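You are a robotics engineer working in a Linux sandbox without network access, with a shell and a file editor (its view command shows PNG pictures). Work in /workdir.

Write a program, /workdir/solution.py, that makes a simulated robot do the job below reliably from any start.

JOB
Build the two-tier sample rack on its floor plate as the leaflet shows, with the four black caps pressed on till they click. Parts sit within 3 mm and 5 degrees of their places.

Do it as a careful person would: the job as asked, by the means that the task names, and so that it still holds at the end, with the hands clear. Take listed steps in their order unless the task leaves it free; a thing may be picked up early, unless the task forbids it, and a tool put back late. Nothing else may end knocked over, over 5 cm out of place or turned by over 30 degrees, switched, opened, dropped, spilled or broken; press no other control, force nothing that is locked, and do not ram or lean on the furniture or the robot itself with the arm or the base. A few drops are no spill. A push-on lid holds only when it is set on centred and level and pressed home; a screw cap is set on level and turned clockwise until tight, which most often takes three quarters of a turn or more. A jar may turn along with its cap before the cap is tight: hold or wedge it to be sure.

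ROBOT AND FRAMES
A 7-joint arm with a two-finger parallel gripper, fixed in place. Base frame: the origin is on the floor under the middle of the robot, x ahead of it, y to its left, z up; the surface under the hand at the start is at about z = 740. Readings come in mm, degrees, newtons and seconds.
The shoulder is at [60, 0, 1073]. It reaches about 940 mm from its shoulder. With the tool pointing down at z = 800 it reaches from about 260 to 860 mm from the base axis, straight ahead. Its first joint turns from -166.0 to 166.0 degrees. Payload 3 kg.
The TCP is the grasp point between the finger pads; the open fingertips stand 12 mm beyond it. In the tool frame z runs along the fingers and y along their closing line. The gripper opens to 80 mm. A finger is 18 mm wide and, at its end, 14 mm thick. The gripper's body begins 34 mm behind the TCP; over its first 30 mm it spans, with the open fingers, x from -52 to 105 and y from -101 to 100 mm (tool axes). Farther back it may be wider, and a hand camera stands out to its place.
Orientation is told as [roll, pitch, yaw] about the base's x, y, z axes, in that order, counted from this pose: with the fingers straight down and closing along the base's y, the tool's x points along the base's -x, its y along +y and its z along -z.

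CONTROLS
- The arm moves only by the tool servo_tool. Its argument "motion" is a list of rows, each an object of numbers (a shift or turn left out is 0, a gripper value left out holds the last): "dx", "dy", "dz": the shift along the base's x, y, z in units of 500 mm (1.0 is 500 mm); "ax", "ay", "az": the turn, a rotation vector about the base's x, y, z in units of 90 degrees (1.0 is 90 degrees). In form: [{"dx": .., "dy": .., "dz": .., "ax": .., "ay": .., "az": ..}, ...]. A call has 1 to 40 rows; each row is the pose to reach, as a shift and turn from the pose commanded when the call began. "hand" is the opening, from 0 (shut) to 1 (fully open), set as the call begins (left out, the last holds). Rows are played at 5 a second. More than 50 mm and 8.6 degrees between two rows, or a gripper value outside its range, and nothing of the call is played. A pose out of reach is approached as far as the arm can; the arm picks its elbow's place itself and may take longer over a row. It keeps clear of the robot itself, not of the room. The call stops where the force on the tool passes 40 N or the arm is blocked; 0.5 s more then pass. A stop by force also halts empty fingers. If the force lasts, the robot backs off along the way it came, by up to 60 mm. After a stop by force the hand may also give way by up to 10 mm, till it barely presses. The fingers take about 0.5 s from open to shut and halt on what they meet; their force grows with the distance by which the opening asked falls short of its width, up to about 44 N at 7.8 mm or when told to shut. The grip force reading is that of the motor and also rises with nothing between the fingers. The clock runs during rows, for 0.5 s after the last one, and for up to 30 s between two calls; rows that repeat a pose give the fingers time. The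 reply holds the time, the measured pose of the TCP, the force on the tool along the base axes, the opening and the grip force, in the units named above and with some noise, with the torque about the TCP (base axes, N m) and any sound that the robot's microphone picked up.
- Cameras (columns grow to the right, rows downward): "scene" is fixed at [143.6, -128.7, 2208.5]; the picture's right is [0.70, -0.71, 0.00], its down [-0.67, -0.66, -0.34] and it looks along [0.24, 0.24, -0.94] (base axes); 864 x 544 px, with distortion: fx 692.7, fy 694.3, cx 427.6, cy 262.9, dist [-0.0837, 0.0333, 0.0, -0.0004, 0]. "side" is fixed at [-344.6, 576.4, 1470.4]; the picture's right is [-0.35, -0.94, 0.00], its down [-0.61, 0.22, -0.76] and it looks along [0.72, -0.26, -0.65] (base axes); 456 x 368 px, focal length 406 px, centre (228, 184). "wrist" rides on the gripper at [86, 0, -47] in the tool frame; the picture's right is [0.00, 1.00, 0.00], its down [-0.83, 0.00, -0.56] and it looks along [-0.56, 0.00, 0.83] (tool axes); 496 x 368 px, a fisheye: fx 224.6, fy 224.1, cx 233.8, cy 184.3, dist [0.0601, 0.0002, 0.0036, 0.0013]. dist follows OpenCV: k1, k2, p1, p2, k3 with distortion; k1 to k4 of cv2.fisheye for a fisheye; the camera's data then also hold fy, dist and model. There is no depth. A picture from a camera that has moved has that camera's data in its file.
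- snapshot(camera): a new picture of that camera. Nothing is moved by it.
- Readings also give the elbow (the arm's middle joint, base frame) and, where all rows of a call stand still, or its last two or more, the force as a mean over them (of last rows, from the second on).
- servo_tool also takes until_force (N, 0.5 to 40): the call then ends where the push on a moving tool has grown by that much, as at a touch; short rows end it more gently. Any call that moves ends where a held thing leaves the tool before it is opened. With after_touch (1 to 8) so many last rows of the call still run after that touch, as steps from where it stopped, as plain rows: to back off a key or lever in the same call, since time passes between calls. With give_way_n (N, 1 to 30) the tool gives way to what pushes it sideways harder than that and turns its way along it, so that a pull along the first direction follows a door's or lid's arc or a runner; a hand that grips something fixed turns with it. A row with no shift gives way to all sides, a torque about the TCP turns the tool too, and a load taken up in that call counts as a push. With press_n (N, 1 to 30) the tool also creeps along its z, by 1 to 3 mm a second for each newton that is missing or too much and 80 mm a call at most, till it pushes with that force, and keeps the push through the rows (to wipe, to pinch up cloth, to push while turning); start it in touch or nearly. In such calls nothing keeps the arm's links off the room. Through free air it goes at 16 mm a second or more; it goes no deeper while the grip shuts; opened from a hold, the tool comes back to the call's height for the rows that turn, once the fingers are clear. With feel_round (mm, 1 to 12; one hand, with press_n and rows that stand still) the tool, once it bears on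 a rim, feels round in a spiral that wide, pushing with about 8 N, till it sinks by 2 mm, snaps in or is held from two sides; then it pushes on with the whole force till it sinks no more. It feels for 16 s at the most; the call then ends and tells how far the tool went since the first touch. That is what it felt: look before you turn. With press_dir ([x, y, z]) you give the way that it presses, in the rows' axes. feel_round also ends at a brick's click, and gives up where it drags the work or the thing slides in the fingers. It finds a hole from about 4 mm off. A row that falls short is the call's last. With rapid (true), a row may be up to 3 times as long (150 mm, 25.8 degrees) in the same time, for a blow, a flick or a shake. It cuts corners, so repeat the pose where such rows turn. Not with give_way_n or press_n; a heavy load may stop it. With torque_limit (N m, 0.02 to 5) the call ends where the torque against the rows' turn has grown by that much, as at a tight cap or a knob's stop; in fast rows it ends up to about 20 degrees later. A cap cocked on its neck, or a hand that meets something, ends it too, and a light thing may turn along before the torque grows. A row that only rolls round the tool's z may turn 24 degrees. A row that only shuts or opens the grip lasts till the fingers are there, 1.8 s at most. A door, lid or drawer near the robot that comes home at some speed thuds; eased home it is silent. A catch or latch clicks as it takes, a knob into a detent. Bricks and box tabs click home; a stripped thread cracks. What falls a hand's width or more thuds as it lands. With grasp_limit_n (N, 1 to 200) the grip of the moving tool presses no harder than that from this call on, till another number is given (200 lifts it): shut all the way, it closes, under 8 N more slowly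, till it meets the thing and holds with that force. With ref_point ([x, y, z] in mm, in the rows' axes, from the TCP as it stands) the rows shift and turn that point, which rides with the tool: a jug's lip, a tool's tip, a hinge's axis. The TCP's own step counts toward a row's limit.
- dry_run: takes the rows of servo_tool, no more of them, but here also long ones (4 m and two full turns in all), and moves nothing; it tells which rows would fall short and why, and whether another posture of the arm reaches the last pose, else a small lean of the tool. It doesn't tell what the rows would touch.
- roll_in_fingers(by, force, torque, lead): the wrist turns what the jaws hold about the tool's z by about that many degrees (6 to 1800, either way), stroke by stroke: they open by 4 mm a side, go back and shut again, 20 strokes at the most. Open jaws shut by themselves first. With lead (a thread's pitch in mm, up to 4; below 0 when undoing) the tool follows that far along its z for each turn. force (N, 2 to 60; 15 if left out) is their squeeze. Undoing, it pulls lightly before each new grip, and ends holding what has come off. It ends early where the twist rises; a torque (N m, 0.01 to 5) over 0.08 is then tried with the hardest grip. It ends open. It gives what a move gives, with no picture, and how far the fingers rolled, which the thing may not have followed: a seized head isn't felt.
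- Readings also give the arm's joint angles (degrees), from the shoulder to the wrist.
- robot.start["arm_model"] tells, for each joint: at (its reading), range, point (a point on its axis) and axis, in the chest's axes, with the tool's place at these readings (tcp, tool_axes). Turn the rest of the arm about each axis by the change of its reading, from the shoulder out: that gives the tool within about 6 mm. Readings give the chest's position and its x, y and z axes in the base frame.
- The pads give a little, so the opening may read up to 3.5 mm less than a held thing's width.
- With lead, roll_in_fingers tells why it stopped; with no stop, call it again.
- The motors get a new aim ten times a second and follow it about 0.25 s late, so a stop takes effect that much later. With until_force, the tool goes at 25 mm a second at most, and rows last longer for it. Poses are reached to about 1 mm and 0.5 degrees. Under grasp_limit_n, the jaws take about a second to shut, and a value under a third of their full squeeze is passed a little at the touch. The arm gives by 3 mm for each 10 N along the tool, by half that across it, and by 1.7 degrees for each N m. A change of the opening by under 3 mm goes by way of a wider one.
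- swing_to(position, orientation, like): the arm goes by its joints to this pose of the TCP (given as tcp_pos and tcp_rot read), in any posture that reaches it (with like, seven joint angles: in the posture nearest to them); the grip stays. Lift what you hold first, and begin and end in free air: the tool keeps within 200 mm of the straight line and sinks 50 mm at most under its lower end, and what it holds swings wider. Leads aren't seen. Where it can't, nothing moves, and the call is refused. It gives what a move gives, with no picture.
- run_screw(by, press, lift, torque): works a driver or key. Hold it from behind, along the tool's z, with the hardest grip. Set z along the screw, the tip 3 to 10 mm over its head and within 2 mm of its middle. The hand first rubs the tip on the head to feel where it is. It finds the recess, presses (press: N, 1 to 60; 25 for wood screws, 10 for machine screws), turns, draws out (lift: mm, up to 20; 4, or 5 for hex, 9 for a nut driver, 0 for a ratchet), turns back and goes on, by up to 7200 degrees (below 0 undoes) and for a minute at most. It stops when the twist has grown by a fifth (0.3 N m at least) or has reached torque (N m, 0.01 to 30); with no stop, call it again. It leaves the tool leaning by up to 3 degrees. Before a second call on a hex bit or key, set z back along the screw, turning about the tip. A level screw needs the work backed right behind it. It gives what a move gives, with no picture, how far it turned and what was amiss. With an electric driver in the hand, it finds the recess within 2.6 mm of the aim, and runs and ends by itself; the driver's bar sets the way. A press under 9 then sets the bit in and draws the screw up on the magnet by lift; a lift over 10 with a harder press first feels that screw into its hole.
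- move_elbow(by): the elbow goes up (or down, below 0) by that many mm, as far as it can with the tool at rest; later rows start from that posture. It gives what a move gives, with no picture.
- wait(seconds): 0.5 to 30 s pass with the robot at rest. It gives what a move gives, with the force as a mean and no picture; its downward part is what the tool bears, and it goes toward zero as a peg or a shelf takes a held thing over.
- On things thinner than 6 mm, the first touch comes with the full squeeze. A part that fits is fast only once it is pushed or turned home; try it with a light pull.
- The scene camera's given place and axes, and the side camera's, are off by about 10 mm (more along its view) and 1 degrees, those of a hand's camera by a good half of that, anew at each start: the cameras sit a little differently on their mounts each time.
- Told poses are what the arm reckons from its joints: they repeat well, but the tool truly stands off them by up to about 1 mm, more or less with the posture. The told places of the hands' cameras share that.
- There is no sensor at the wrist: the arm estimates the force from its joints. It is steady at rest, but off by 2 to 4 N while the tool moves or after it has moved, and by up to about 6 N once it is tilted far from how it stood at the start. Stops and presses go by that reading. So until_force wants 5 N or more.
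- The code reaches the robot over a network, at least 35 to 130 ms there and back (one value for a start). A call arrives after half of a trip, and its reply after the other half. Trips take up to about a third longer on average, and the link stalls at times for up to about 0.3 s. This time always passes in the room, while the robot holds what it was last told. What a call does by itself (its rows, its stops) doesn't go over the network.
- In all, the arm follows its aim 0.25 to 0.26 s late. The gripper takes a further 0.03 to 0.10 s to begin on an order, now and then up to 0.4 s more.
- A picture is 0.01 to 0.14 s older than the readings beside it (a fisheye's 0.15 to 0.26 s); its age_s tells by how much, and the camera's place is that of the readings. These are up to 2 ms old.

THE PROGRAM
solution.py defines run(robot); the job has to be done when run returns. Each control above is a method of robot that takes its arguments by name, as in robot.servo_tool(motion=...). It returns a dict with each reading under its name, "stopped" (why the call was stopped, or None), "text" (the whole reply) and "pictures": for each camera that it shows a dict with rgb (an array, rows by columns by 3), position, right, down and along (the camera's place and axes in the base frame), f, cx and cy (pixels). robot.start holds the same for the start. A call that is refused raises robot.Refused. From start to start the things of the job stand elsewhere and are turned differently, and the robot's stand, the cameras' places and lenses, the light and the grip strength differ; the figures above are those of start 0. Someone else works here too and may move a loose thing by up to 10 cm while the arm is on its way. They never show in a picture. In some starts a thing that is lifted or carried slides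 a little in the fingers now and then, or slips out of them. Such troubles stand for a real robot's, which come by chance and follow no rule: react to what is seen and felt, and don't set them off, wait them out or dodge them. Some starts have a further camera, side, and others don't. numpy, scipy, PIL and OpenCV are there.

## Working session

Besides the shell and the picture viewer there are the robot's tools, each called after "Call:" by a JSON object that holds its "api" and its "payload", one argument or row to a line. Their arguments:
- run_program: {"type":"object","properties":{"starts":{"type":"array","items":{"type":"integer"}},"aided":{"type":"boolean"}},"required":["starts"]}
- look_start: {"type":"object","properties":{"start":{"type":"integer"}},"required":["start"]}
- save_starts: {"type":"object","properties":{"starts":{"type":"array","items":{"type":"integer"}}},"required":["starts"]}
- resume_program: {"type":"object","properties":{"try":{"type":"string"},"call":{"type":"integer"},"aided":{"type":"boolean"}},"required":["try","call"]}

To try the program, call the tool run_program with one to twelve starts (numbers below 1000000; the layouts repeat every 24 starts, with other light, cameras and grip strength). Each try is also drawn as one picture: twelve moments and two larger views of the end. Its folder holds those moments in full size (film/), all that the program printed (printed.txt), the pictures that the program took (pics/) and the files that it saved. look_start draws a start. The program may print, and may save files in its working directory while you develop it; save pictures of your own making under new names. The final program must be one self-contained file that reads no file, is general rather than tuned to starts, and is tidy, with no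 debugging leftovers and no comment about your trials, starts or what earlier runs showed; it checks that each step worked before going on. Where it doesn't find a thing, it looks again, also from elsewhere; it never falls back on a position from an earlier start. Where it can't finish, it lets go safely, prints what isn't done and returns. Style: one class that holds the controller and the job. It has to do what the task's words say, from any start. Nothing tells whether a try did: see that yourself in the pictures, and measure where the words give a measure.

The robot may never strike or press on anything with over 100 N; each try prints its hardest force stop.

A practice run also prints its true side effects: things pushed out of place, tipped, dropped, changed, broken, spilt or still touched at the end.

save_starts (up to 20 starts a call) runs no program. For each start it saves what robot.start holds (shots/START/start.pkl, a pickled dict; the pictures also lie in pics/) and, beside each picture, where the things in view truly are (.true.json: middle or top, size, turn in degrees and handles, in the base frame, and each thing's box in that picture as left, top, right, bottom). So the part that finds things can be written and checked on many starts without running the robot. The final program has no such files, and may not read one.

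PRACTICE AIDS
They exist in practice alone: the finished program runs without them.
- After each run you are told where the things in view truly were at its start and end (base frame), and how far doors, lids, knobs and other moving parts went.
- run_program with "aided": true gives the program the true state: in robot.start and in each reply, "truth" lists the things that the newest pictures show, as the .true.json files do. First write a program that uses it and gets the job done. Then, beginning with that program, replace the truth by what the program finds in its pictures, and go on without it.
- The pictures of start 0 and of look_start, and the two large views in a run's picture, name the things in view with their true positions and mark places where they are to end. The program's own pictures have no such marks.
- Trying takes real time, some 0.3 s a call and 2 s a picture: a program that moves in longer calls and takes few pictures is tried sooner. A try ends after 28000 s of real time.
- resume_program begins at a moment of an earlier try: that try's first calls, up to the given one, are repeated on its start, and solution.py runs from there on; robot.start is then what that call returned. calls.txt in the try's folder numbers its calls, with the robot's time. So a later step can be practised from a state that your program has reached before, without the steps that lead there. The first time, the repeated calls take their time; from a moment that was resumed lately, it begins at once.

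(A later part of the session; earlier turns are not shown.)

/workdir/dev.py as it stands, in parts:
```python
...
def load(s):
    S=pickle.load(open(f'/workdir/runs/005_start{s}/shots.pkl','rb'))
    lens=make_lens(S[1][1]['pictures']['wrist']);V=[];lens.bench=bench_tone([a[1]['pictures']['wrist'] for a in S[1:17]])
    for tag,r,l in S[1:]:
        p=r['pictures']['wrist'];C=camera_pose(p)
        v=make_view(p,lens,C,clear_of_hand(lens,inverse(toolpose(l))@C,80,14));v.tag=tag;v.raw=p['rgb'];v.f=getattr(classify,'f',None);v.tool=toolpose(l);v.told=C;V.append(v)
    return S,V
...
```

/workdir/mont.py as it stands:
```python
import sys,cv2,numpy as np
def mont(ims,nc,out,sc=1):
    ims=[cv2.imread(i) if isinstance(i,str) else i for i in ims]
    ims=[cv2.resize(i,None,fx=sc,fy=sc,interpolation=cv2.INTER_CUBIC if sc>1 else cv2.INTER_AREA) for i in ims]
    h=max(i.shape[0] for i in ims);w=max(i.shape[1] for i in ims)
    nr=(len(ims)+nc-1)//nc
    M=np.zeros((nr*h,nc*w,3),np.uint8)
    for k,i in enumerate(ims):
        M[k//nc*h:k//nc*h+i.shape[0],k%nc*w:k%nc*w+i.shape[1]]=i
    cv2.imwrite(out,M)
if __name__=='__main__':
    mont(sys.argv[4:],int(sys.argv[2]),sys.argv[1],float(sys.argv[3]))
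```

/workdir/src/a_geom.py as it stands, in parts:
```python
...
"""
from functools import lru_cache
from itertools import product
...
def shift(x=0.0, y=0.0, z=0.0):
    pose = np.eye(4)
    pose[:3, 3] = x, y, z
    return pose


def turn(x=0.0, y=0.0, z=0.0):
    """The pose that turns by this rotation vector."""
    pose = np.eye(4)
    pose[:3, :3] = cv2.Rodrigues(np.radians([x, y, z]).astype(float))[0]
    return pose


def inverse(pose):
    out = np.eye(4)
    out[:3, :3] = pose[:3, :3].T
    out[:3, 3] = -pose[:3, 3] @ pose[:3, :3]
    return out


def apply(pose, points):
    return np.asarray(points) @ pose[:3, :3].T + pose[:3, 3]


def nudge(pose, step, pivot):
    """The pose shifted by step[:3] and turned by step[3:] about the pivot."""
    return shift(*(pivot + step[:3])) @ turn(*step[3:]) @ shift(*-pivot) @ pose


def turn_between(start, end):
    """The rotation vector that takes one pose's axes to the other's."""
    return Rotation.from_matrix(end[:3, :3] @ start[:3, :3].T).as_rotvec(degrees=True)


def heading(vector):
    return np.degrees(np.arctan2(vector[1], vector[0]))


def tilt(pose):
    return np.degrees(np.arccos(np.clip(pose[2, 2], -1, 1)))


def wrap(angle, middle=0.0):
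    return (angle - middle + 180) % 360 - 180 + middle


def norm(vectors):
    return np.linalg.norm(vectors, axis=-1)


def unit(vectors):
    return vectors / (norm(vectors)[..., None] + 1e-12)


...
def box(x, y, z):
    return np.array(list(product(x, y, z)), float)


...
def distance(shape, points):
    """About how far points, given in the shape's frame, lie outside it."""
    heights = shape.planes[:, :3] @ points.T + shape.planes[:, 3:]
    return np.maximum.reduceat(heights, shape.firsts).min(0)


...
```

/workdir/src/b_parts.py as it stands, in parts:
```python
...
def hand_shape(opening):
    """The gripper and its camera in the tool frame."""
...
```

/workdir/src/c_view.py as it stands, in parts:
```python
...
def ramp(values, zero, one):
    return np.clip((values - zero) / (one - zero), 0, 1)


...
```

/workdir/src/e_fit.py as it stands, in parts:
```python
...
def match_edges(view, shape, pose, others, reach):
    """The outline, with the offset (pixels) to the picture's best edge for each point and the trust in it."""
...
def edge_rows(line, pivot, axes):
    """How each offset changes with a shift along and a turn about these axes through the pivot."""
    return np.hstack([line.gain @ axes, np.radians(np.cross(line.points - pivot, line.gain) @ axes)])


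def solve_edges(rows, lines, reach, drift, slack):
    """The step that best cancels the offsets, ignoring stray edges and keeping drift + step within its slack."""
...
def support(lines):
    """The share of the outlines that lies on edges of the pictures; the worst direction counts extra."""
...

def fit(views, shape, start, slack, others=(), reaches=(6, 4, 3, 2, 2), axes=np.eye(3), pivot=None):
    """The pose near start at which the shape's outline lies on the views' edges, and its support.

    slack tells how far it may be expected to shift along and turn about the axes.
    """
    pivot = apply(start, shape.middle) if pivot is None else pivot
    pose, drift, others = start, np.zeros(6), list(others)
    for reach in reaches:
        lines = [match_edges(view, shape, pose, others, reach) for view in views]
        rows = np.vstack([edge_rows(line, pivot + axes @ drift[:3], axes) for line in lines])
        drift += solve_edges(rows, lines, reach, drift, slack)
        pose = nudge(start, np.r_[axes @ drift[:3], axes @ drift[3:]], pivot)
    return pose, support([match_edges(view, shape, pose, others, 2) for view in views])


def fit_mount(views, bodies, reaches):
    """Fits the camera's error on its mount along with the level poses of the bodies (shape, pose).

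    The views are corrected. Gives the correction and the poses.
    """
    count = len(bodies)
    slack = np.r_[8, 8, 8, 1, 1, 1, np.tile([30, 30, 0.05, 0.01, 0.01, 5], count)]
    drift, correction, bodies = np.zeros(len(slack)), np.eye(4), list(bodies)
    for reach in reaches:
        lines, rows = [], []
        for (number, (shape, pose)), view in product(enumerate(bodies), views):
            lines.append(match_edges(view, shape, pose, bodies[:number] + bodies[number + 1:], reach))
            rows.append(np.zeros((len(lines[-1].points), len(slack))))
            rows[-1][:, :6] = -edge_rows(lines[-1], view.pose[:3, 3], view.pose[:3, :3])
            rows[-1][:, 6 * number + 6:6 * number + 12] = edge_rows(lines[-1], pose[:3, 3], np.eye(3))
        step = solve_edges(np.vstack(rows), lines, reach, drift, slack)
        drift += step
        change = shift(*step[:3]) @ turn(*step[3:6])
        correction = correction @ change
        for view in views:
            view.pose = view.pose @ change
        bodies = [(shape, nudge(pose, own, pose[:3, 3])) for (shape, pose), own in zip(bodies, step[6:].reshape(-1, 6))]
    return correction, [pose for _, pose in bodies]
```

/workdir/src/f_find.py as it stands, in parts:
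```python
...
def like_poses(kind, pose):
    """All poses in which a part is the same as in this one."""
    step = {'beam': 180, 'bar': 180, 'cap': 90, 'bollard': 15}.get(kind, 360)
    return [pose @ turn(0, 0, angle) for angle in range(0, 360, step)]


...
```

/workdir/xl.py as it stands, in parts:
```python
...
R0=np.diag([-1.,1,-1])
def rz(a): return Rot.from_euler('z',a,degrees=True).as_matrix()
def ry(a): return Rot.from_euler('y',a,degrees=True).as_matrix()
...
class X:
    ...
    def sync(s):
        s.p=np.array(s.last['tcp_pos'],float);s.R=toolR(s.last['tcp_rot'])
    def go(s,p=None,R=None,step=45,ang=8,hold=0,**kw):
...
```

Call:
{"api": "run_program", "payload": {
  "starts": [4],
  "aided": true
}}

```text
start 4: the program ran to its end; ended at 35 s after 22 calls; force stops 0; side effects: none; picture: runs/006_start4/film.png
truly, at the start (base frame, mm): rack floor plate middle [591.0, 325.0, 756.0], turned -43.0 degrees; end frame middle [527.0, 434.0, 766.0], turned 123.0 degrees; end frame middle [505.0, 610.0, 808.0], turned -76.0 degrees; rack beam middle [391.0, 337.0, 751.0], turned -40.0 degrees; rack beam middle [523.0, 133.0, 751.0], turned 87.0 degrees; deck bar middle [800.0, 184.0, 748.0], turned 32.0 degrees; deck bar middle [651.0, -4.0, 748.0], turned -18.0 degrees; deck bar middle [758.0, 123.0, 748.0], turned 52.0 degrees; end frame middle [345.0, 552.0, 808.0], turned -118.0 degrees; end frame middle [318.0, 721.0, 800.0], turned -17.0 degrees; rack beam middle [369.0, 271.0, 751.0], turned -49.0 degrees; rack beam middle [324.0, 240.0, 751.0], turned 131.0 degrees; deck bar middle [920.0, 68.0, 748.0], turned 7.0 degrees; deck bar middle [725.0, -55.0, 748.0], turned 148.0 degrees; deck bar middle [824.0, -25.0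, 748.0], turned 49.0 degrees; guard bollard middle [422.0, 398.0, 763.0], turned -130.0 degrees
truly, at the end (base frame, mm): rack floor plate middle [591.0, 325.0, 756.0], turned -43.0 degrees; end frame middle [527.0, 434.0, 766.0], turned 123.0 degrees; end frame middle [505.0, 610.0, 808.0], turned -76.0 degrees; rack beam middle [391.0, 337.0, 751.0], turned -40.0 degrees; rack beam middle [523.0, 133.0, 751.0], turned 87.0 degrees; deck bar middle [800.0, 184.0, 748.0], turned 32.0 degrees; deck bar middle [651.0, -4.0, 748.0], turned -18.0 degrees; deck bar middle [758.0, 123.0, 748.0], turned 52.0 degrees; end frame middle [345.0, 552.0, 808.0], turned -118.0 degrees; end frame middle [318.0, 721.0, 800.0], turned -17.0 degrees; rack beam middle [369.0, 271.0, 751.0], turned -49.0 degrees; rack beam middle [324.0, 240.0, 751.0], turned 131.0 degrees; deck bar middle [989.0, 51.0, 748.0], turned 6.0 degrees; deck bar middle [725.0, -55.0, 748.0], turned 148.0 degrees; deck bar middle [824.0, -25.0, 748.0], turned 49.0 degrees; guard bollard middle [422.0, 398.0, 763.0], turned -130.0 degrees
the arm would meet the robot's body; short by 39.0 mm and 0.0 degrees)
joints allow a turn about the tool's z of: [170.0, 0.0]
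chest position: [0.2, 0.2, 1073.0]
chest axes: [[1.0, 0.0, 0.0], [0.0, 1.0, 0.0], [0.0, 0.0, 1.0]]
near r 279 z 860.7 [-1.7, 0.3, -0.4] None [51.0, -29.0, -64.0, 174.0, -55.0, 33.0, -54.0]
STOP time: 28.8
tcp_pos: [338.0, 22.2, 860.7]
tcp_rot: [0.2, 0.1, 94.6]
contact_force: [-1.2, 0.4, 0.0]
torque: [-0.09, -0.2, 0.09]
width: 0.0
finger_force: 24.3
joint angles: [50.9, -29.3, -64.1, 173.7, -54.9, 32.7, -54.3]
elbow: [40.0, -142.0, 1366.1]
out of reach, approached as far as the arm can: row 1 (row 1: the arm would meet the robot's body; short by 36.0 mm and 0.0 degrees)
joints allow a turn about the tool's z of: [170.0, 0.0]
chest position: [0.2, 0.2, 1073.0]
chest axes: [[1.0, 0.0, 0.0], [0.0, 1.0, 0.0], [0.0, 0.0, 1.0]]
near r 279 z 860.7 [-1.2, 0.4, 0.0] None [51.0, -29.0, -64.0, 174.0, -55.0, 33.0, -54.0]
STOP time: 29.6
tcp_pos: [338.0, 22.2, 860.7]
tcp_rot: [0.2, 0.1, 94.6]
contact_force: [-1.7, -0.1, -0.5]
torque: [-0.04, -0.24, 0.09]
width: 0.0
finger_force: 24.3
joint angles: [50.9, -29.3, -64.1, 173.7, -54.9, 32.7, -54.3]
elbow: [40.0, -142.0, 1366.1]
out of reach, approached as far as the arm can: row 1 (row 1: the arm would meet the robot's body; short by 42.0 mm and 0.0 degrees)
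joints allow a turn about the tool's z of: [170.0, 0.0]
chest position: [0.2, 0.2, 1073.0]
chest axes: [[1.0, 0.0, 0.0], [0.0, 1.0, 0.0], [0.0, 0.0, 1.0]]
near r 279 z 860.7 [-1.7, -0.1, -0.5] None [51.0, -29.0, -64.0, 174.0, -55.0, 33.0, -54.0]
STOP time: 30.5
tcp_pos: [338.0, 22.2, 860.7]
tcp_rot: [0.2, 0.1, 94.6]
contact_force: [-2.3, -0.7, -0.5]
torque: [0.03, -0.28, 0.09]
width: 0.0
finger_force: 24.3
joint angles: [50.9, -29.3, -64.1, 173.7, -54.9, 32.7, -54.3]
elbow: [40.0, -142.0, 1366.1]
out of reach, approached as far as the arm can: row 1 (row 1: the arm would meet the robot's body; short by 29.0 mm and 0.0 degrees)
joints allow a turn about the tool's z of: [170.0, 0.0]
chest position: [0.2, 0.2, 1073.0]
chest axes: [[1.0, 0.0, 0.0], [0.0, 1.0, 0.0], [0.0, 0.0, 1.0]]
near r 279 z 860.7 [-2.3, -0.7, -0.5] None [51.0, -29.0, -64.0, 174.0, -55.0, 33.0, -54.0]
near r 330 z 880.1 [-0.9, -0.4, -0.6] None [60.0, -26.0, -66.0, 166.0, -46.0, 35.0, -58.0]
near r 501 z 899.7 [0.3, -0.5, -0.7] None [115.0, -23.0, -112.0, 135.0, -33.0, 41.0, -67.0]
elbow r 501 z 899.7 [-0.1, -1.4, -2.3] None [131.0, -13.0, -128.0, 137.0, -18.0, 37.0, -77.0]
35.0
```

```bash
cd /workdir && grep -v "^chest\|^torque\|^width\|^finger\|^tcp\|^contact\|^joint\|^elbow:" runs/006_start4/printed.txt | cut -c1-900 | head -24
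```

```text
{'stopped': None, 'text': 'would fall short: row 2 (row 2: the arm is stretched; short by 235.0 mm and 0.0 degrees; no clear posture reaches the last pose from here)', 'would fall short': 'row 2 (row 2: the arm is stretched; short by 235.0 mm and 0.0 degrees; no clear posture reaches the last pose from here)', 'pictures': {}}
{'stopped': None, 'text': 'every row is in reach', 'every row is in reach': '', 'pictures': {}}
[920.0, 68.0, 748.0] 7.0 0
above r 861 z 800.4 [1.8, 1.4, -1.0] None [5.0, 71.0, -0.0, 54.0, 1.0, 27.0, -180.0]
[989.0, 51.0, 748.0] 6.0 0
touch r 861 z 765.1 [3.0, -0.5, 1.2] None [4.0, 77.0, 0.0, 49.0, 0.0, 26.0, -180.0]
dragged r 763 z 754.4 [10.2, 1.5, 8.1] None [4.0, 58.0, 1.0, 90.0, -2.0, 4.0, -179.0]
time: 17.5
STOP time: 18.9
mean force: [2.2, -0.19, -0.19]
[([800.0, 184.0, 748.0], 32.0, 0), ([651.0, -4.0, 748.0], -18.0, 0), ([758.0, 123.0, 748.0], 52.0, 0), ([989.0, 51.0, 748.0], 6.0, 0), ([725.0, -55.0, 748.0], 148.0, 0), ([824.0, -25.0, 748.0], 49.0, 0)]
a r 330 z 880.2 [0.9, 0.1, -1.8] None [32.0, -16.0, -32.0, 168.0, -19.0, 26.0, -77.0]
near r 300 z 860.2 [-0.1, -1.4, 0.6] None [29.0, -16.0, -32.0, 173.0, -23.0, 22.0, -75.0]
near r 280 z 860.6 [0.5, 0.5, 1.0] None [51.0, -29.0, -64.0, 174.0, -54.0, 32.0, -55.0]
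STOP time: 27.1
out of reach, approached as far as the arm can: row 1 (row 1: the arm would meet the robot's body; short by 19.0 mm and 0.0 degrees)
near r 279 z 860.6 [-0.2, 0.7, 0.9] None [51.0, -29.0, -64.0, 174.0, -55.0, 33.0, -54.0]
STOP time: 28.0
out of reach, approached as far as the arm can: row 1 (row 1: the arm would meet the robot's body; short by 39.0 mm and 0.0 degrees)
near r 279 z 860.7 [-1.7, 0.3, -0.4] None [51.0, -29.0, -64.0, 174.0, -55.0, 33.0, -54.0]
STOP time: 28.8
out of reach, approached as far as the arm can: row 1 (row 1: the arm would meet the robot's body; short by 36.0 mm and 0.0 degrees)
near r 279 z 860.7 [-1.2, 0.4, 0.0] None [51.0, -29.0, -64.0, 174.0, -55.0, 33.0, -54.0]
STOP time: 29.6
```

```bash
cd /workdir
cat > x4.py <<'E'
import re
def run(robot):
    x=X(robot);S=np.array([60,0,0.]);out=[]
    def pol(r,a,z): return S+[r*np.cos(np.radians(a)),r*np.sin(np.radians(a)),z]
    def show(tag):
        r=x.last;p=np.array(r['tcp_pos']);print(tag,'r %.0f z %.1f'%(np.hypot(p[0]-60,p[1]),p[2]),r['contact_force'],r['stopped'],np.round(r['joint angles']).tolist())
    def row(p,R): return dict(zip(['dx','dy','dz','ax','ay','az'],map(float,list((p-x.p)/500)+list(Rot.from_matrix(R@x.R.T).as_rotvec(degrees=True)/90))))
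    for a in (0,45):
      for yaw in (0,90):
        x.go(pol(450,a,950),rz(a+yaw)@R0)
        for lean in (0,15,30,45):
            o=[]
            for z in (755,800,860,950):
                R=rz(a)@ry(lean)@rz(yaw)@R0;rs=[400]+list(range(310,90,-15))
                r=robot.dry_run(motion=[row(pol(q,a,z),R) for q in rs]).get('would fall short')
                o.append((rs[int(re.search(r'\d+',r).group())-2],re.search(r': ([^;]*)',r).group(1)[-8:]) if r else 0)
            print(a,yaw,lean,o)
    def bars(): return [t for t in robot.snapshot(camera='wrist')['truth'] if t['name']=='deck bar']
    c=[824,-25];r=np.hypot(c[0]-60,c[1]);a=np.degrees(np.arctan2(c[1],c[0]-60))
    x.go(pol(500,a,950),rz(a+90)@R0);x.go(pol(650,a,900),rz(a+180)@R0,hand=0)
    R=rz(a)@ry(-28)@rz(180)@R0
    for i in range(2):
        x.go(pol(r-2,a,800),R,hold=2);t=min(bars(),key=lambda t:np.hypot(t['centre'][0]-c[0],t['centre'][1]-c[1]));c=t['centre'];print(c,t['yaw'])
        r=np.hypot(c[0]-60,c[1]);a=np.degrees(np.arctan2(c[1],c[0]-60))
    x.go(pol(r,a,780),R,hold=2)
    x.go(pol(r,a,760),R,step=2,until_force=6);show('touch')
    d=pol(r-50,a,0)-pol(r,a,0)
    x.last=robot.servo_tool(motion=[dict(dx=d[0]*i/20/500,dy=d[1]*i/20/500) for i in range(1,21)],press_n=8,press_dir=[0,0,-1]);x.sync();show('dragged')
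    x.last=robot.servo_tool(motion=[dict(dz=.08)]);print([(t['centre'],t['yaw'],t['tilt']) for t in bars()])
E
cat xl.py x4.py > solution.py
```

```text
(no output)
```

Call:
{"api": "run_program", "payload": {
  "starts": [4],
  "aided": true
}}

```text
start 4: the program ran to its end; ended at 37 s after 79 calls; force stops 0; side effects: none; picture: runs/007_start4/film.png
truly, at the start (base frame, mm): rack floor plate middle [591.0, 325.0, 756.0], turned -43.0 degrees; end frame middle [527.0, 434.0, 766.0], turned 123.0 degrees; end frame middle [505.0, 610.0, 808.0], turned -76.0 degrees; rack beam middle [391.0, 337.0, 751.0], turned -40.0 degrees; rack beam middle [523.0, 133.0, 751.0], turned 87.0 degrees; deck bar middle [800.0, 184.0, 748.0], turned 32.0 degrees; deck bar middle [651.0, -4.0, 748.0], turned -18.0 degrees; deck bar middle [758.0, 123.0, 748.0], turned 52.0 degrees; end frame middle [345.0, 552.0, 808.0], turned -118.0 degrees; end frame middle [318.0, 721.0, 800.0], turned -17.0 degrees; rack beam middle [369.0, 271.0, 751.0], turned -49.0 degrees; rack beam middle [324.0, 240.0, 751.0], turned 131.0 degrees; deck bar middle [920.0, 68.0, 748.0], turned 7.0 degrees; deck bar middle [725.0, -55.0, 748.0], turned 148.0 degrees; deck bar middle [824.0, -25.0, 748.0], turned 49.0 degrees; guard bollard middle [422.0, 398.0, 763.0], turned -130.0 degrees
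truly, at the end (base frame, mm): rack floor plate middle [591.0, 325.0, 756.0], turned -43.0 degrees; end frame middle [527.0, 434.0, 766.0], turned 123.0 degrees; end frame middle [505.0, 610.0, 808.0], turned -76.0 degrees; rack beam middle [391.0, 337.0, 751.0], turned -40.0 degrees; rack beam middle [523.0, 133.0, 751.0], turned 87.0 degrees; deck bar middle [800.0, 184.0, 748.0], turned 32.0 degrees; deck bar middle [651.0, -4.0, 748.0], turned -18.0 degrees; deck bar middle [758.0, 123.0, 748.0], turned 52.0 degrees; end frame middle [345.0, 552.0, 808.0], turned -118.0 degrees; end frame middle [318.0, 721.0, 800.0], turned -17.0 degrees; rack beam middle [369.0, 271.0, 751.0], turned -49.0 degrees; rack beam middle [324.0, 240.0, 751.0], turned 131.0 degrees; deck bar middle [920.0, 68.0, 748.0], turned 7.0 degrees; deck bar middle [715.0, -62.0, 748.0], turned 152.0 degrees; deck bar middle [779.0, -25.0, 748.0], turned 48.0 degrees; guard bollard middle [422.0, 398.0, 763.0], turned -130.0 degrees
0 0 0 [(220, 'houlder)'), (250, 'houlder)'), (265, 'houlder)'), (250, "t's body")]
0 0 15 [(190, "t's body"), (205, 'houlder)'), (205, 'houlder)'), (205, "t's body")]
0 0 30 [(160, "t's body"), (145, 'houlder)'), (145, 'houlder)'), (160, "t's body")]
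0 0 45 [(130, "t's body"), (130, 'houlder)'), 0, (115, "t's body")]
0 90 0 [(220, 'houlder)'), (250, 'houlder)'), (265, 'houlder)'), (250, "t's body")]
0 90 15 [(190, "t's body"), (205, 'houlder)'), (205, 'houlder)'), (205, "t's body")]
0 90 30 [(160, "t's body"), (160, "t's body"), (145, 'houlder)'), (160, "t's body")]
0 90 45 [(145, "t's body"), (145, "t's body"), (115, "t's body"), (115, "t's body")]
45 0 0 [(220, "t's body"), (250, 'houlder)'), (280, "t's body"), (250, "t's body")]
45 0 15 [(205, "t's body"), (205, "t's body"), (220, "t's body"), (205, "t's body")]
45 0 30 [(205, "t's body"), (160, "t's body"), (175, "t's body"), (160, "t's body")]
45 0 45 [(205, "t's body"), (130, 'houlder)'), (115, "t's body"), (115, "t's body")]
45 90 0 [(205, "t's body"), (250, 'houlder)'), (280, "t's body"), (250, "t's body")]
45 90 15 [(190, "t's body"), (205, "t's body"), (220, "t's body"), (205, "t's body")]
45 90 30 [(175, "t's body"), (160, "t's body"), (175, "t's body"), (160, "t's body")]
45 90 45 [(160, "t's body"), (160, "t's body"), (115, "t's body"), (115, "t's body")]
[824.0, -25.0, 748.0] 49.0
[824.0, -25.0, 748.0] 49.0
STOP time: 31.5
tcp_pos: [824.1, -24.1, 770.7]
tcp_rot: [0.1, 27.9, 178.2]
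contact_force: [0.5, -1.0, 3.8]
torque: [0.17, 0.1, 0.09]
width: 0.0
finger_force: 24.0
joint angles: [-1.8, 55.4, -0.1, 90.6, -0.6, 6.1, -179.4]
elbow: [367.0, -9.7, 1185.1]
joints allow a turn about the tool's z of: [340.0, -70.0]
chest position: [0.2, 0.2, 1073.0]
chest axes: [[1.0, 0.0, 0.0], [0.0, 1.0, 0.0], [0.0, 0.0, 1.0]]
stopped in row 8: the force on the tool changed by as much as was asked; the commanded pose now lies on the row's line, as far along as the tool got
touch r 764 z 770.7 [0.5, -1.0, 3.8] stopped in row 8: the force on the tool changed by as much as was asked; the commanded pose now lies on the row's line, as far along as the tool got [-2.0, 55.0, -0.0, 91.0, -1.0, 6.0, -179.0]
dragged r 716 z 770.4 [5.5, -1.2, 6.2] None [-2.0, 49.0, -0.0, 104.0, -2.0, -2.0, -178.0]
[([800.0, 184.0, 748.0], 32.0, 0), ([651.0, -4.0, 748.0], -18.0, 0), ([758.0, 123.0, 748.0], 52.0, 0), ([920.0, 68.0, 748.0], 7.0, 0), ([715.0, -62.0, 748.0], 152.0, 0), ([779.0, -25.0, 748.0], 48.0, 0)]
```

```bash
cd /workdir && head -8 runs/007_start4/printed.txt
```

```text
0 0 0 [(220, 'houlder)'), (250, 'houlder)'), (265, 'houlder)'), (250, "t's body")]
0 0 15 [(190, "t's body"), (205, 'houlder)'), (205, 'houlder)'), (205, "t's body")]
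0 0 30 [(160, "t's body"), (145, 'houlder)'), (145, 'houlder)'), (160, "t's body")]
0 0 45 [(130, "t's body"), (130, 'houlder)'), 0, (115, "t's body")]
0 90 0 [(220, 'houlder)'), (250, 'houlder)'), (265, 'houlder)'), (250, "t's body")]
0 90 15 [(190, "t's body"), (205, 'houlder)'), (205, 'houlder)'), (205, "t's body")]
0 90 30 [(160, "t's body"), (160, "t's body"), (145, 'houlder)'), (160, "t's body")]
0 90 45 [(145, "t's body"), (145, "t's body"), (115, "t's body"), (115, "t's body")]
```

```bash
cd /workdir
python3 -c "
import pickle
for s in range(0,24,3):
    r=pickle.load(open(f'shots/{s}/start.pkl','rb'));print(r['chest position'],r['arm_model']['point'][0],r['tcp_pos'],r['tcp_rot'],list(r['pictures']))"
python3 - <<'E'
p='src/e_fit.py';s=open(p).read()
a=s.index("def fit(");b=s.index("def fit_mount")
s=s[:a]+'''def fit_group(views, bodies, slack, others, reaches, axes, pivot):
    """The common move that puts the bodies' outlines on the views' edges, and their support then.

    slack tells how far they may be expected to shift along and turn about the axes.
    """
    def match_all(move, reach):
        moved = [(shape, move @ pose) for shape, pose in bodies]
        return [match_edges(view, *body, moved[:number] + moved[number + 1:] + list(others), reach)
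                for view in views for number, body in enumerate(moved)]

    move, drift = np.eye(4), np.zeros(6)
    for reach in reaches:
        lines = match_all(move, reach)
        rows = np.vstack([edge_rows(line, pivot + axes @ drift[:3], axes) for line in lines])
        drift += solve_edges(rows, lines, reach, drift, slack)
        move = nudge(np.eye(4), np.r_[axes @ drift[:3], axes @ drift[3:]], pivot)
    return move, support(match_all(move, 2))


def fit(views, shape, start, slack, others=(), reaches=(6, 4, 3, 2, 2), axes=np.eye(3), pivot=None):
    """The pose near start at which the shape's outline lies on the views' edges, and its support."""
    pivot = apply(start, shape.middle) if pivot is None else pivot
    move, quality = fit_group(views, [(shape, start)], slack, others, reaches, axes, pivot)
    return move @ start, quality


'''+s[b:]
open(p,'w').write(s)
E
cat > src/g_plan.py <<'E'
# ---------------------------------------------------------------- grasps, reach and room

DOWN = turn(0, 180)
SHOULDER = np.array([60.0, 0.0, 1073.0])
UPPER_ARM, FOREARM, WRIST_BACK, WRIST_ASIDE = 326.6, 392.8, 210.0, 88.0
MID_YAW = 45.0


def rack_steps():
    """The leaflet's steps: a kind of part, and its places on the plate."""
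    steps = [('bollard', [shift(x, PIN_Y, PLATE_TOP) for x in (-POST_X, POST_X)])]
    for z in (PLATE_TOP, PLATE_TOP + TIER):
        steps += [('frame', [shift(-POST_X, RACK_Y, z), shift(POST_X, RACK_Y, z) @ turn(0, 0, 180)]),
                  ('beam', [shift(0, RACK_Y + y, z + POCKET_FLOOR) for y in (POST_Y, -POST_Y)]),
                  ('bar', [shift(x, RACK_Y, z + POCKET_FLOOR + 4.5) for x in (0, -SLOT_PITCH, SLOT_PITCH)])]
    return steps + [('cap', [shift(x, RACK_Y + y, PLATE_TOP + 2 * TIER)
                             for x in (-POST_X, POST_X) for y in (-POST_Y, POST_Y)])]


def tool_pose(reading):
    pose = shift(*reading['tcp_pos'])
    pose[:3, :3] = Rotation.from_euler('xyz', reading['tcp_rot'], degrees=True).as_matrix()
    return pose @ DOWN


def polar(tool):
    """A tool pose as seen from the shoulder: radius, bearing, height, two leans and yaw."""
    offset = tool[:2, 3] - SHOULDER[:2]
    local = turn(0, 0, -heading(offset)) @ tool @ DOWN
    lean = unit(np.cross((0, 0, 1), local[:3, 2])) * tilt(local)
    return np.r_[norm(offset), heading(offset), tool[2, 3], lean[:2], wrap(heading((turn(*-lean) @ local)[:3, 0]), MID_YAW)]


def from_polar(radius, bearing, z, lean_aside=0.0, lean_inward=0.0, yaw=0.0):
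    return (shift(*SHOULDER[:2]) @ turn(0, 0, bearing) @ shift(radius, 0, z)
            @ turn(lean_aside, lean_inward) @ turn(0, 0, yaw) @ DOWN)


def wrist_of(tool):
    axis = tool[:3, 2]
    behind = tool[:3, 3] - WRIST_BACK * axis
    return behind + WRIST_ASIDE * unit(SHOULDER - behind - (SHOULDER - behind) @ axis * axis)


def strain(tool):
    """How awkward a pose is for the arm; infinite where it is out of reach."""
    span, lean = norm(wrist_of(tool) - SHOULDER), 180 - tilt(tool)
    if not 185 < span < 716 or lean > 62:
        return np.inf
    twist = abs(polar(tool)[5] - MID_YAW)
    if twist > 158:
        return np.inf
    return lean / 30 + 0.3 * ramp(span, 230, 185) + 0.3 * ramp(span, 690, 716) + 0.4 * ramp(twist, 120, 158)


def into_reach(tool):
    """The pose, moved toward the robot or away from it till it is well within reach."""
    outward = unit(tool[:2, 3] - SHOULDER[:2])
    for _ in range(100):
        span = norm(wrist_of(tool) - SHOULDER)
        if 208 < span < 712:
            break
        tool = shift(*outward * (4 if span < 400 else -4)) @ tool
    return tool


def arm_points(tool):
    """Points on the skin of the wrist and the forearm."""
    wrist = wrist_of(tool)
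    span, outward = norm(wrist - SHOULDER), unit(wrist - SHOULDER)
    along = np.clip((span ** 2 + UPPER_ARM ** 2 - FOREARM ** 2) / (2 * span), -UPPER_ARM, UPPER_ARM)
    elbow = SHOULDER + along * outward + np.sqrt(UPPER_ARM ** 2 - along ** 2) * unit((0, 0, 1) - outward[2] * outward)
    ball = 62 * unit(box(*[(-1, -0.4, 0.4, 1)] * 3))
    return (np.linspace(wrist, elbow, 9)[:6, None] + ball).reshape(-1, 3)


def gap_between(shape, pose, bodies):
    """About how far a shape stays from the nearest of the bodies, up to 30 mm."""
    gaps = [30.0]
    for other, at in bodies:
        relative = inverse(at) @ pose
        for one, two, move in ((shape, other, relative), (other, shape, inverse(relative))):
            if norm(apply(move, one.middle) - two.middle) < one.radius + two.radius + 30:
                points = apply(move, one.points)
                points = points[((points > two.corners.min(0) - 30) & (points < two.corners.max(0) + 30)).all(1)]
                gaps += [distance(two, points).min()] if len(points) else []
    return min(gaps)


def hand_room(tool, opening, bodies, way):
    """The least gap that the hand has at this pose and when it leaves along the way; 0 where the bench is too near."""
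    hand = hand_shape(round(opening))
    if apply(tool, hand.corners)[:, 2].min() < BENCH_Z + 2:
        return 0.0
    arm = arm_points(tool)
    gaps = [distance(shape, apply(inverse(at), arm)).min() - 5 for shape, at in bodies]
    for length in (0, 8, 20, 35, 55, 80):
        gaps.append(gap_between(hand, shift(*way * length) @ tool, bodies))
        if gaps[-1] < 0:
            break
    return min(gaps)


def holds(kind):
    """Where the fingers can close on a part: point, closing axis, width and cost. A cost over 1 is no hold to build with."""
    if kind == 'frame':
        return ([((0, y, 89), 0, 12, abs(y) / 80) for y in (0, -12, 12, -24, 24)]
                + [((0, y, z), axis, 17.6, 1.2) for y in (-POST_Y, POST_Y) for z in range(10, 96, 6) for axis in (0, 1)])
    if kind == 'beam':
        return ([((x, 0, 12), 1, 12, abs(abs(x) - 20) / 70) for x in range(-60, 61, 20)]
                + [((x, 0, 9), 2, 18, 1.2 + abs(x) / 100) for x in (0, -SLOT_PITCH, SLOT_PITCH)])
    if kind == 'bar':
        return [((0, y, z), axis, width, cost + abs(y) / 60) for y in (0, -15, 15, -30, 30)
                for z, axis, width, cost in ((11.5, 0, 26, 0), (8, 2, 16, 1.2))]
    if kind == 'bollard':
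        return [((0, 0, z), 1, 20, abs(z - 34) / 50) for z in (22, 28, 34)]
    return [((0, 0, 12), 1, 18, 0)]


@lru_cache(maxsize=None)
def grasps(kind):
    """The poses of the tool in a part's frame in which it can hold the part."""
    shape, found = SHAPES[kind], []
    pad = box(np.linspace(-8, 8, 5), [0], np.linspace(-6, 11, 8))
    for (point, axis, width, cost), flip, lean, back in product(holds(kind), (0, 180), range(0, 360, 15), range(0, 13, 3)):
        closing = [turn(0, 0, 90), turn(), turn(90)][axis] @ turn(0, 0, flip)
        pose = shift(*point) @ closing @ turn(0, lean) @ DOWN @ shift(0, 0, -back)
        cover = min((distance(shape, apply(pose, pad + (0, side * (width / 2 - 1.5), 0))) < 0).mean() for side in (-1, 1))
        if cover > 0.2:
            found.append(SimpleNamespace(pose=pose, width=width, exact=cost < 1, cost=cost + back / 30 + ramp(cover, 0.5, 0.1)))
    return found


def plan_transfers(thing, targets, bodies, exact, later=None):
    """The ways to take a part and to set it down in one of the target poses, the best first.

    Each is a grasp, the part's pose when taken and when set down, and the hand's opening.
    """
    shape, queue = SHAPES[thing.kind], []
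    starts = like_poses(thing.kind, thing.pose)

    def within_reach(poses, grasp):
        costs = [strain(pose @ grasp.pose) if pose[2, :3] @ grasp.pose[:3, 2] < -0.4 else np.inf for pose in poses]
        return [(number, cost, polar(poses[number] @ grasp.pose)[5]) for number, cost in enumerate(costs) if cost < np.inf]

    @lru_cache(maxsize=None)
    def tightness(grasp_number, number, taking):
        grasp = grasps(thing.kind)[grasp_number]
        tool = (starts if taking else targets)[number] @ grasp.pose
        options = []
        for spare in (18, 10) if taking else (RELEASE,):
            if gap_between(hand_shape(round(grasp.width + spare)), grasp.pose, [(shape, np.eye(4))]) > 1.5:
                room = hand_room(tool, grasp.width + spare, bodies, -tool[:3, 2])
                options += [(1.5 * ramp(room, 12, 2) ** 2 + 0.1 * (spare == 10), grasp.width + spare)] if room > 2 else []
        return min(options, default=(np.inf, 0))

    for number, grasp in enumerate(grasps(thing.kind)):
        takes = within_reach(starts, grasp) if grasp.exact and grasp.pose[2, 2] < -0.85 or not exact else []
        for (start, one, yaw), (end, other, end_yaw) in product(takes, within_reach(targets, grasp) if takes else []):
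            ahead = ramp(apply(inverse(grasp.pose), shape.corners)[:, 0].max(), 82, 100)
            queue.append((grasp.cost + one + other + abs(yaw - end_yaw) / 900 + abs(end_yaw - MID_YAW) / 900 + 0.25 * ahead,
                          0, number, start, end))
    heapq.heapify(queue)
    while queue and queue[0][0] < np.inf:
        cost, checks, number, start, end = heapq.heappop(queue)
        if checks < 2:
            cost += tightness(number, end if checks else start, not checks)[0]
            heapq.heappush(queue, (cost, checks + 1, number, start, end))
        else:
            yield SimpleNamespace(thing=thing, grasp=grasps(thing.kind)[number], start=starts[start], end=targets[end],
                                  opening=tightness(number, start, True)[1], cost=cost)


def height_map(things):
    """The heights that a travelling hand has to clear, in cells of 10 mm round the robot. A loose frame may have been moved."""
    heights = np.full((300, 300), BENCH_Z + 45, np.float32)
    for thing in things:
        points = apply(thing.pose, SHAPES[thing.kind].points)
        margin = 11 if thing.kind == 'frame' and thing.place is None else 3
        for top in np.linspace(points[:, 2].max(), BENCH_Z, 12 if thing.kind == 'leaflet' else 1):
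            upper = points[points[:, 2] > (top - 30 if thing.kind == 'leaflet' else 0)]
            hull = cv2.convexHull((upper[:, 1::-1] / 10 + 150).astype(np.int32))
            stamp = cv2.fillConvexPoly(np.zeros_like(heights), hull, float(top))
            heights = np.maximum(heights, cv2.polylines(stamp, [hull], True, float(top), 2 * margin + 1))
    return heights


def lift_needed(heights, tool, carried):
    """How far the tool has to rise for the arm, the hand and what it carries (points in the tool frame) to pass."""
    points = np.vstack([apply(tool, carried), arm_points(tool)])
    cells = np.clip(points[:, :2] / 10 + 150, 0, 299).astype(int)
    return max(0.0, (heights[cells[:, 0], cells[:, 1]] + 15 - points[:, 2]).max())


def route(start, goal, heights, carried):
    """Poses that lead round the robot from start to goal, over everything in between."""
    one, two = polar(start), polar(goal)
    count = int(max(abs(two - one) / (25, 2.5, 60, 7, 7, 7))) + 2
    steps = np.linspace(one, two, count)
    for step in steps:
        step[2] += lift_needed(heights, into_reach(from_polar(*step)), carried)
        step[2] += lift_needed(heights, into_reach(from_polar(*step)), carried)
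    levels = ndimage.maximum_filter1d(steps[:, 2], 3)
    steps[:, 2] = np.minimum(np.maximum.accumulate(levels), np.maximum.accumulate(levels[::-1])[::-1])
    steps = np.vstack([np.linspace(one, steps[0], 5)[1:], steps[1:-1], np.linspace(steps[-1], two, 5)[:-1]])
    return [into_reach(from_polar(*step)) for step in steps] + [goal]


def spaced(start, poses, stride):
    """Poses along the lines from start through these poses, at most a stride and 8 degrees apart."""
    corners = [start] + list(poses)
    legs = [np.r_[b[:3, 3] - a[:3, 3], turn_between(a, b)] for a, b in zip(corners, corners[1:])]
    marks = np.cumsum([0] + [max(norm(leg[:3]) / stride, norm(leg[3:]) / min(8, stride), 1e-6) for leg in legs])
    stops = np.interp(np.linspace(0, marks[-1], int(np.ceil(marks[-1])) + 1)[1:], marks, range(len(marks))) - 1e-9
    return [nudge(corners[int(at)], legs[int(at)] * (at % 1), corners[int(at)][:3, 3]) for at in stops]


E
sed -i 's/^from functools import lru_cache/import heapq\nfrom functools import lru_cache/' src/a_geom.py
sed -i 's/^MID_YAW = 45.0/MID_YAW, RELEASE = 45.0, 9.0/; s/exact, later=None)/exact)/' src/g_plan.py
cat > t10.py <<'E'
from dev import *
t=time.time()
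for k in KIT: print(k,len(grasps(k)),round(time.time()-t,1),end=' ')
print()
for s in map(int,sys.argv[1:]):
    W,bench=pickle.load(open(f'v/w{s}.pkl','rb'));T=[SimpleNamespace(kind=k,pose=p,place=None) for k,p in W];P=T[0].pose;o=[];t=time.time()
    for k,places in rack_steps():
        for pl in places:
            c=[]
            for th in [a for a in T if a.kind==k and a.place is None]:
                B=[(SHAPES[a.kind],a.pose) for a in T if a is not th]
                c.append((next(plan_transfers(th,like_poses(k,P@pl),B,True),None),th))
            if not c: continue
            p,th=min(c,key=lambda a:a[0].cost if a[0] else 99)
            o.append(k[:2]+('%.1f'%p.cost if p else 'XXX%d'%polar(th.pose)[0]));th.pose=P@pl;th.place=pl
    print(s,round(time.time()-t),' '.join(o))
E
python3 t10.py 28 29 30 31 32 33 35 36 39 40 43 46
```

```text
[-0.0, -0.1, 1073.1] [60.0, 0.0, 0.0] [398.5, 56.2, 1042.4] [0.0, 0.0, 0.0] ['scene', 'wrist', 'side']
[0.1, 0.2, 1073.1] [60.0, 0.0, 0.0] [533.5, 60.1, 1070.5] [0.1, 0.1, 0.0] ['scene', 'wrist', 'side']
[0.1, 0.0, 1072.9] [60.0, 0.0, 0.0] [429.9, -71.6, 1023.2] [-0.1, -0.1, 0.1] ['scene', 'wrist', 'side']
[0.1, -0.1, 1073.0] [60.0, 0.0, 0.0] [474.3, 33.4, 1056.4] [0.0, 0.0, 0.0] ['scene', 'wrist', 'side']
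[-0.0, 0.1, 1072.9] [60.0, 0.0, 0.0] [478.9, -113.3, 1071.6] [-0.1, 0.0, 0.3] ['scene', 'wrist', 'side']
[0.1, 0.1, 1073.0] [60.0, 0.0, 0.0] [469.6, 197.7, 1031.1] [0.0, 0.0, 0.0] ['scene', 'wrist', 'side']
[-0.1, 0.1, 1073.0] [60.0, 0.0, 0.0] [127.2, 389.6, 1075.5] [0.0, 0.0, 0.0] ['scene', 'wrist', 'side']
[0.1, 0.2, 1072.9] [60.0, 0.0, 0.0] [434.9, 215.9, 986.7] [0.0, -0.3, 0.4] ['scene', 'wrist', 'side']
frame 15600 1.8 beam 2400 2.0 bar 2400 2.3 bollard 716 2.3 cap 240 2.3 
28 25 bo0.1 bo0.1 fr0.1 fr0.4 be0.4 be0.4 ba0.2 ba0.3 ba0.4 fr0.5 frXXX642 be0.4 be0.4 ba0.3 ba0.7 baXXX858 ca0.7 ca0.7 ca0.7 ca0.7
29 57 bo0.1 bo0.8 fr0.1 fr0.1 be0.4 be0.4 ba0.2 ba0.3 ba0.3 fr0.4 frXXX602 be1.0 be0.4 ba0.3 ba1.4 baXXX638 ca0.6 ca0.6 ca1.6 ca3.3
30 35 bo0.1 bo0.1 fr0.1 fr0.2 be0.4 be0.4 ba0.2 ba0.5 ba0.5 fr2.6 fr1.1 be0.4 be0.8 ba0.7 ba2.2 ba2.3 ca0.7 ca0.7 ca0.6 ca0.7
31 32 bo0.1 bo0.2 fr0.4 fr0.3 be0.5 be0.7 ba0.2 ba0.3 ba0.3 fr0.5 fr0.4 be0.8 be2.1 ba0.2 ba0.3 ba0.7 ca0.6 ca0.6 ca0.7 ca1.9
32 58 bo0.1 bo1.3 fr0.0 fr0.2 be0.4 be0.4 ba0.4 ba0.5 ba0.7 fr0.1 fr0.4 be0.5 be0.8 ba0.2 ba3.2 baXXX681 ca0.6 ca0.6 ca0.7 ca0.7
33 19 bo0.1 bo0.1 fr0.2 fr0.0 be0.4 be0.4 ba0.2 ba0.3 ba0.3 fr1.1 fr2.9 be0.4 be0.4 ba0.3 ba0.4 ba2.0 ca3.2
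35 46 bo0.1 bo0.2 fr0.1 fr0.2 be0.4 be0.4 ba0.2 ba0.3 ba0.4 fr0.1 frXXX609 be0.8 be2.3 ba0.3 baXXX757 baXXX812 ca0.7 ca1.9 ca1.8
36 46 bo0.1 bo0.6 fr0.1 fr0.4 be0.4 be0.4 ba0.1 ba0.3 ba0.4 fr0.4 fr1.0 be0.5 be2.3 ba2.8 baXXX677 baXXX852 ca0.6 ca0.6 ca0.8
39 38 bo0.1 bo0.1 fr0.1 fr0.0 be0.4 be0.4 ba0.1 ba0.3 ba0.3 fr0.3 fr0.4 be0.4 beXXX634 ba0.2 ba0.6 baXXX854 ca0.7 ca0.7 ca0.6 ca0.6
40 52 bo0.4 bo0.1 fr0.4 fr0.3 be0.4 be0.4 ba0.3 ba0.5 ba1.0 fr0.3 fr1.4 be0.4 be0.4 ba2.3 baXXX747 baXXX828 ca0.7 ca0.7 ca1.0 ca1.9
43 59 bo0.1 bo0.2 fr0.1 fr0.1 be0.4 be0.5 ba0.2 ba0.4 ba0.4 fr0.2 fr0.1 be0.8 be0.5 ba0.3 ba0.7 baXXX545 ca0.6 ca0.7 ca1.7 ca1.9
46 40 bo0.1 bo0.1 fr0.1 fr0.2 be0.4 be0.4 ba0.2 ba0.4 ba0.4 fr0.5 fr0.5 be0.4 be0.9 ba0.7 ba2.0 baXXX681 ca0.6 ca0.7
```

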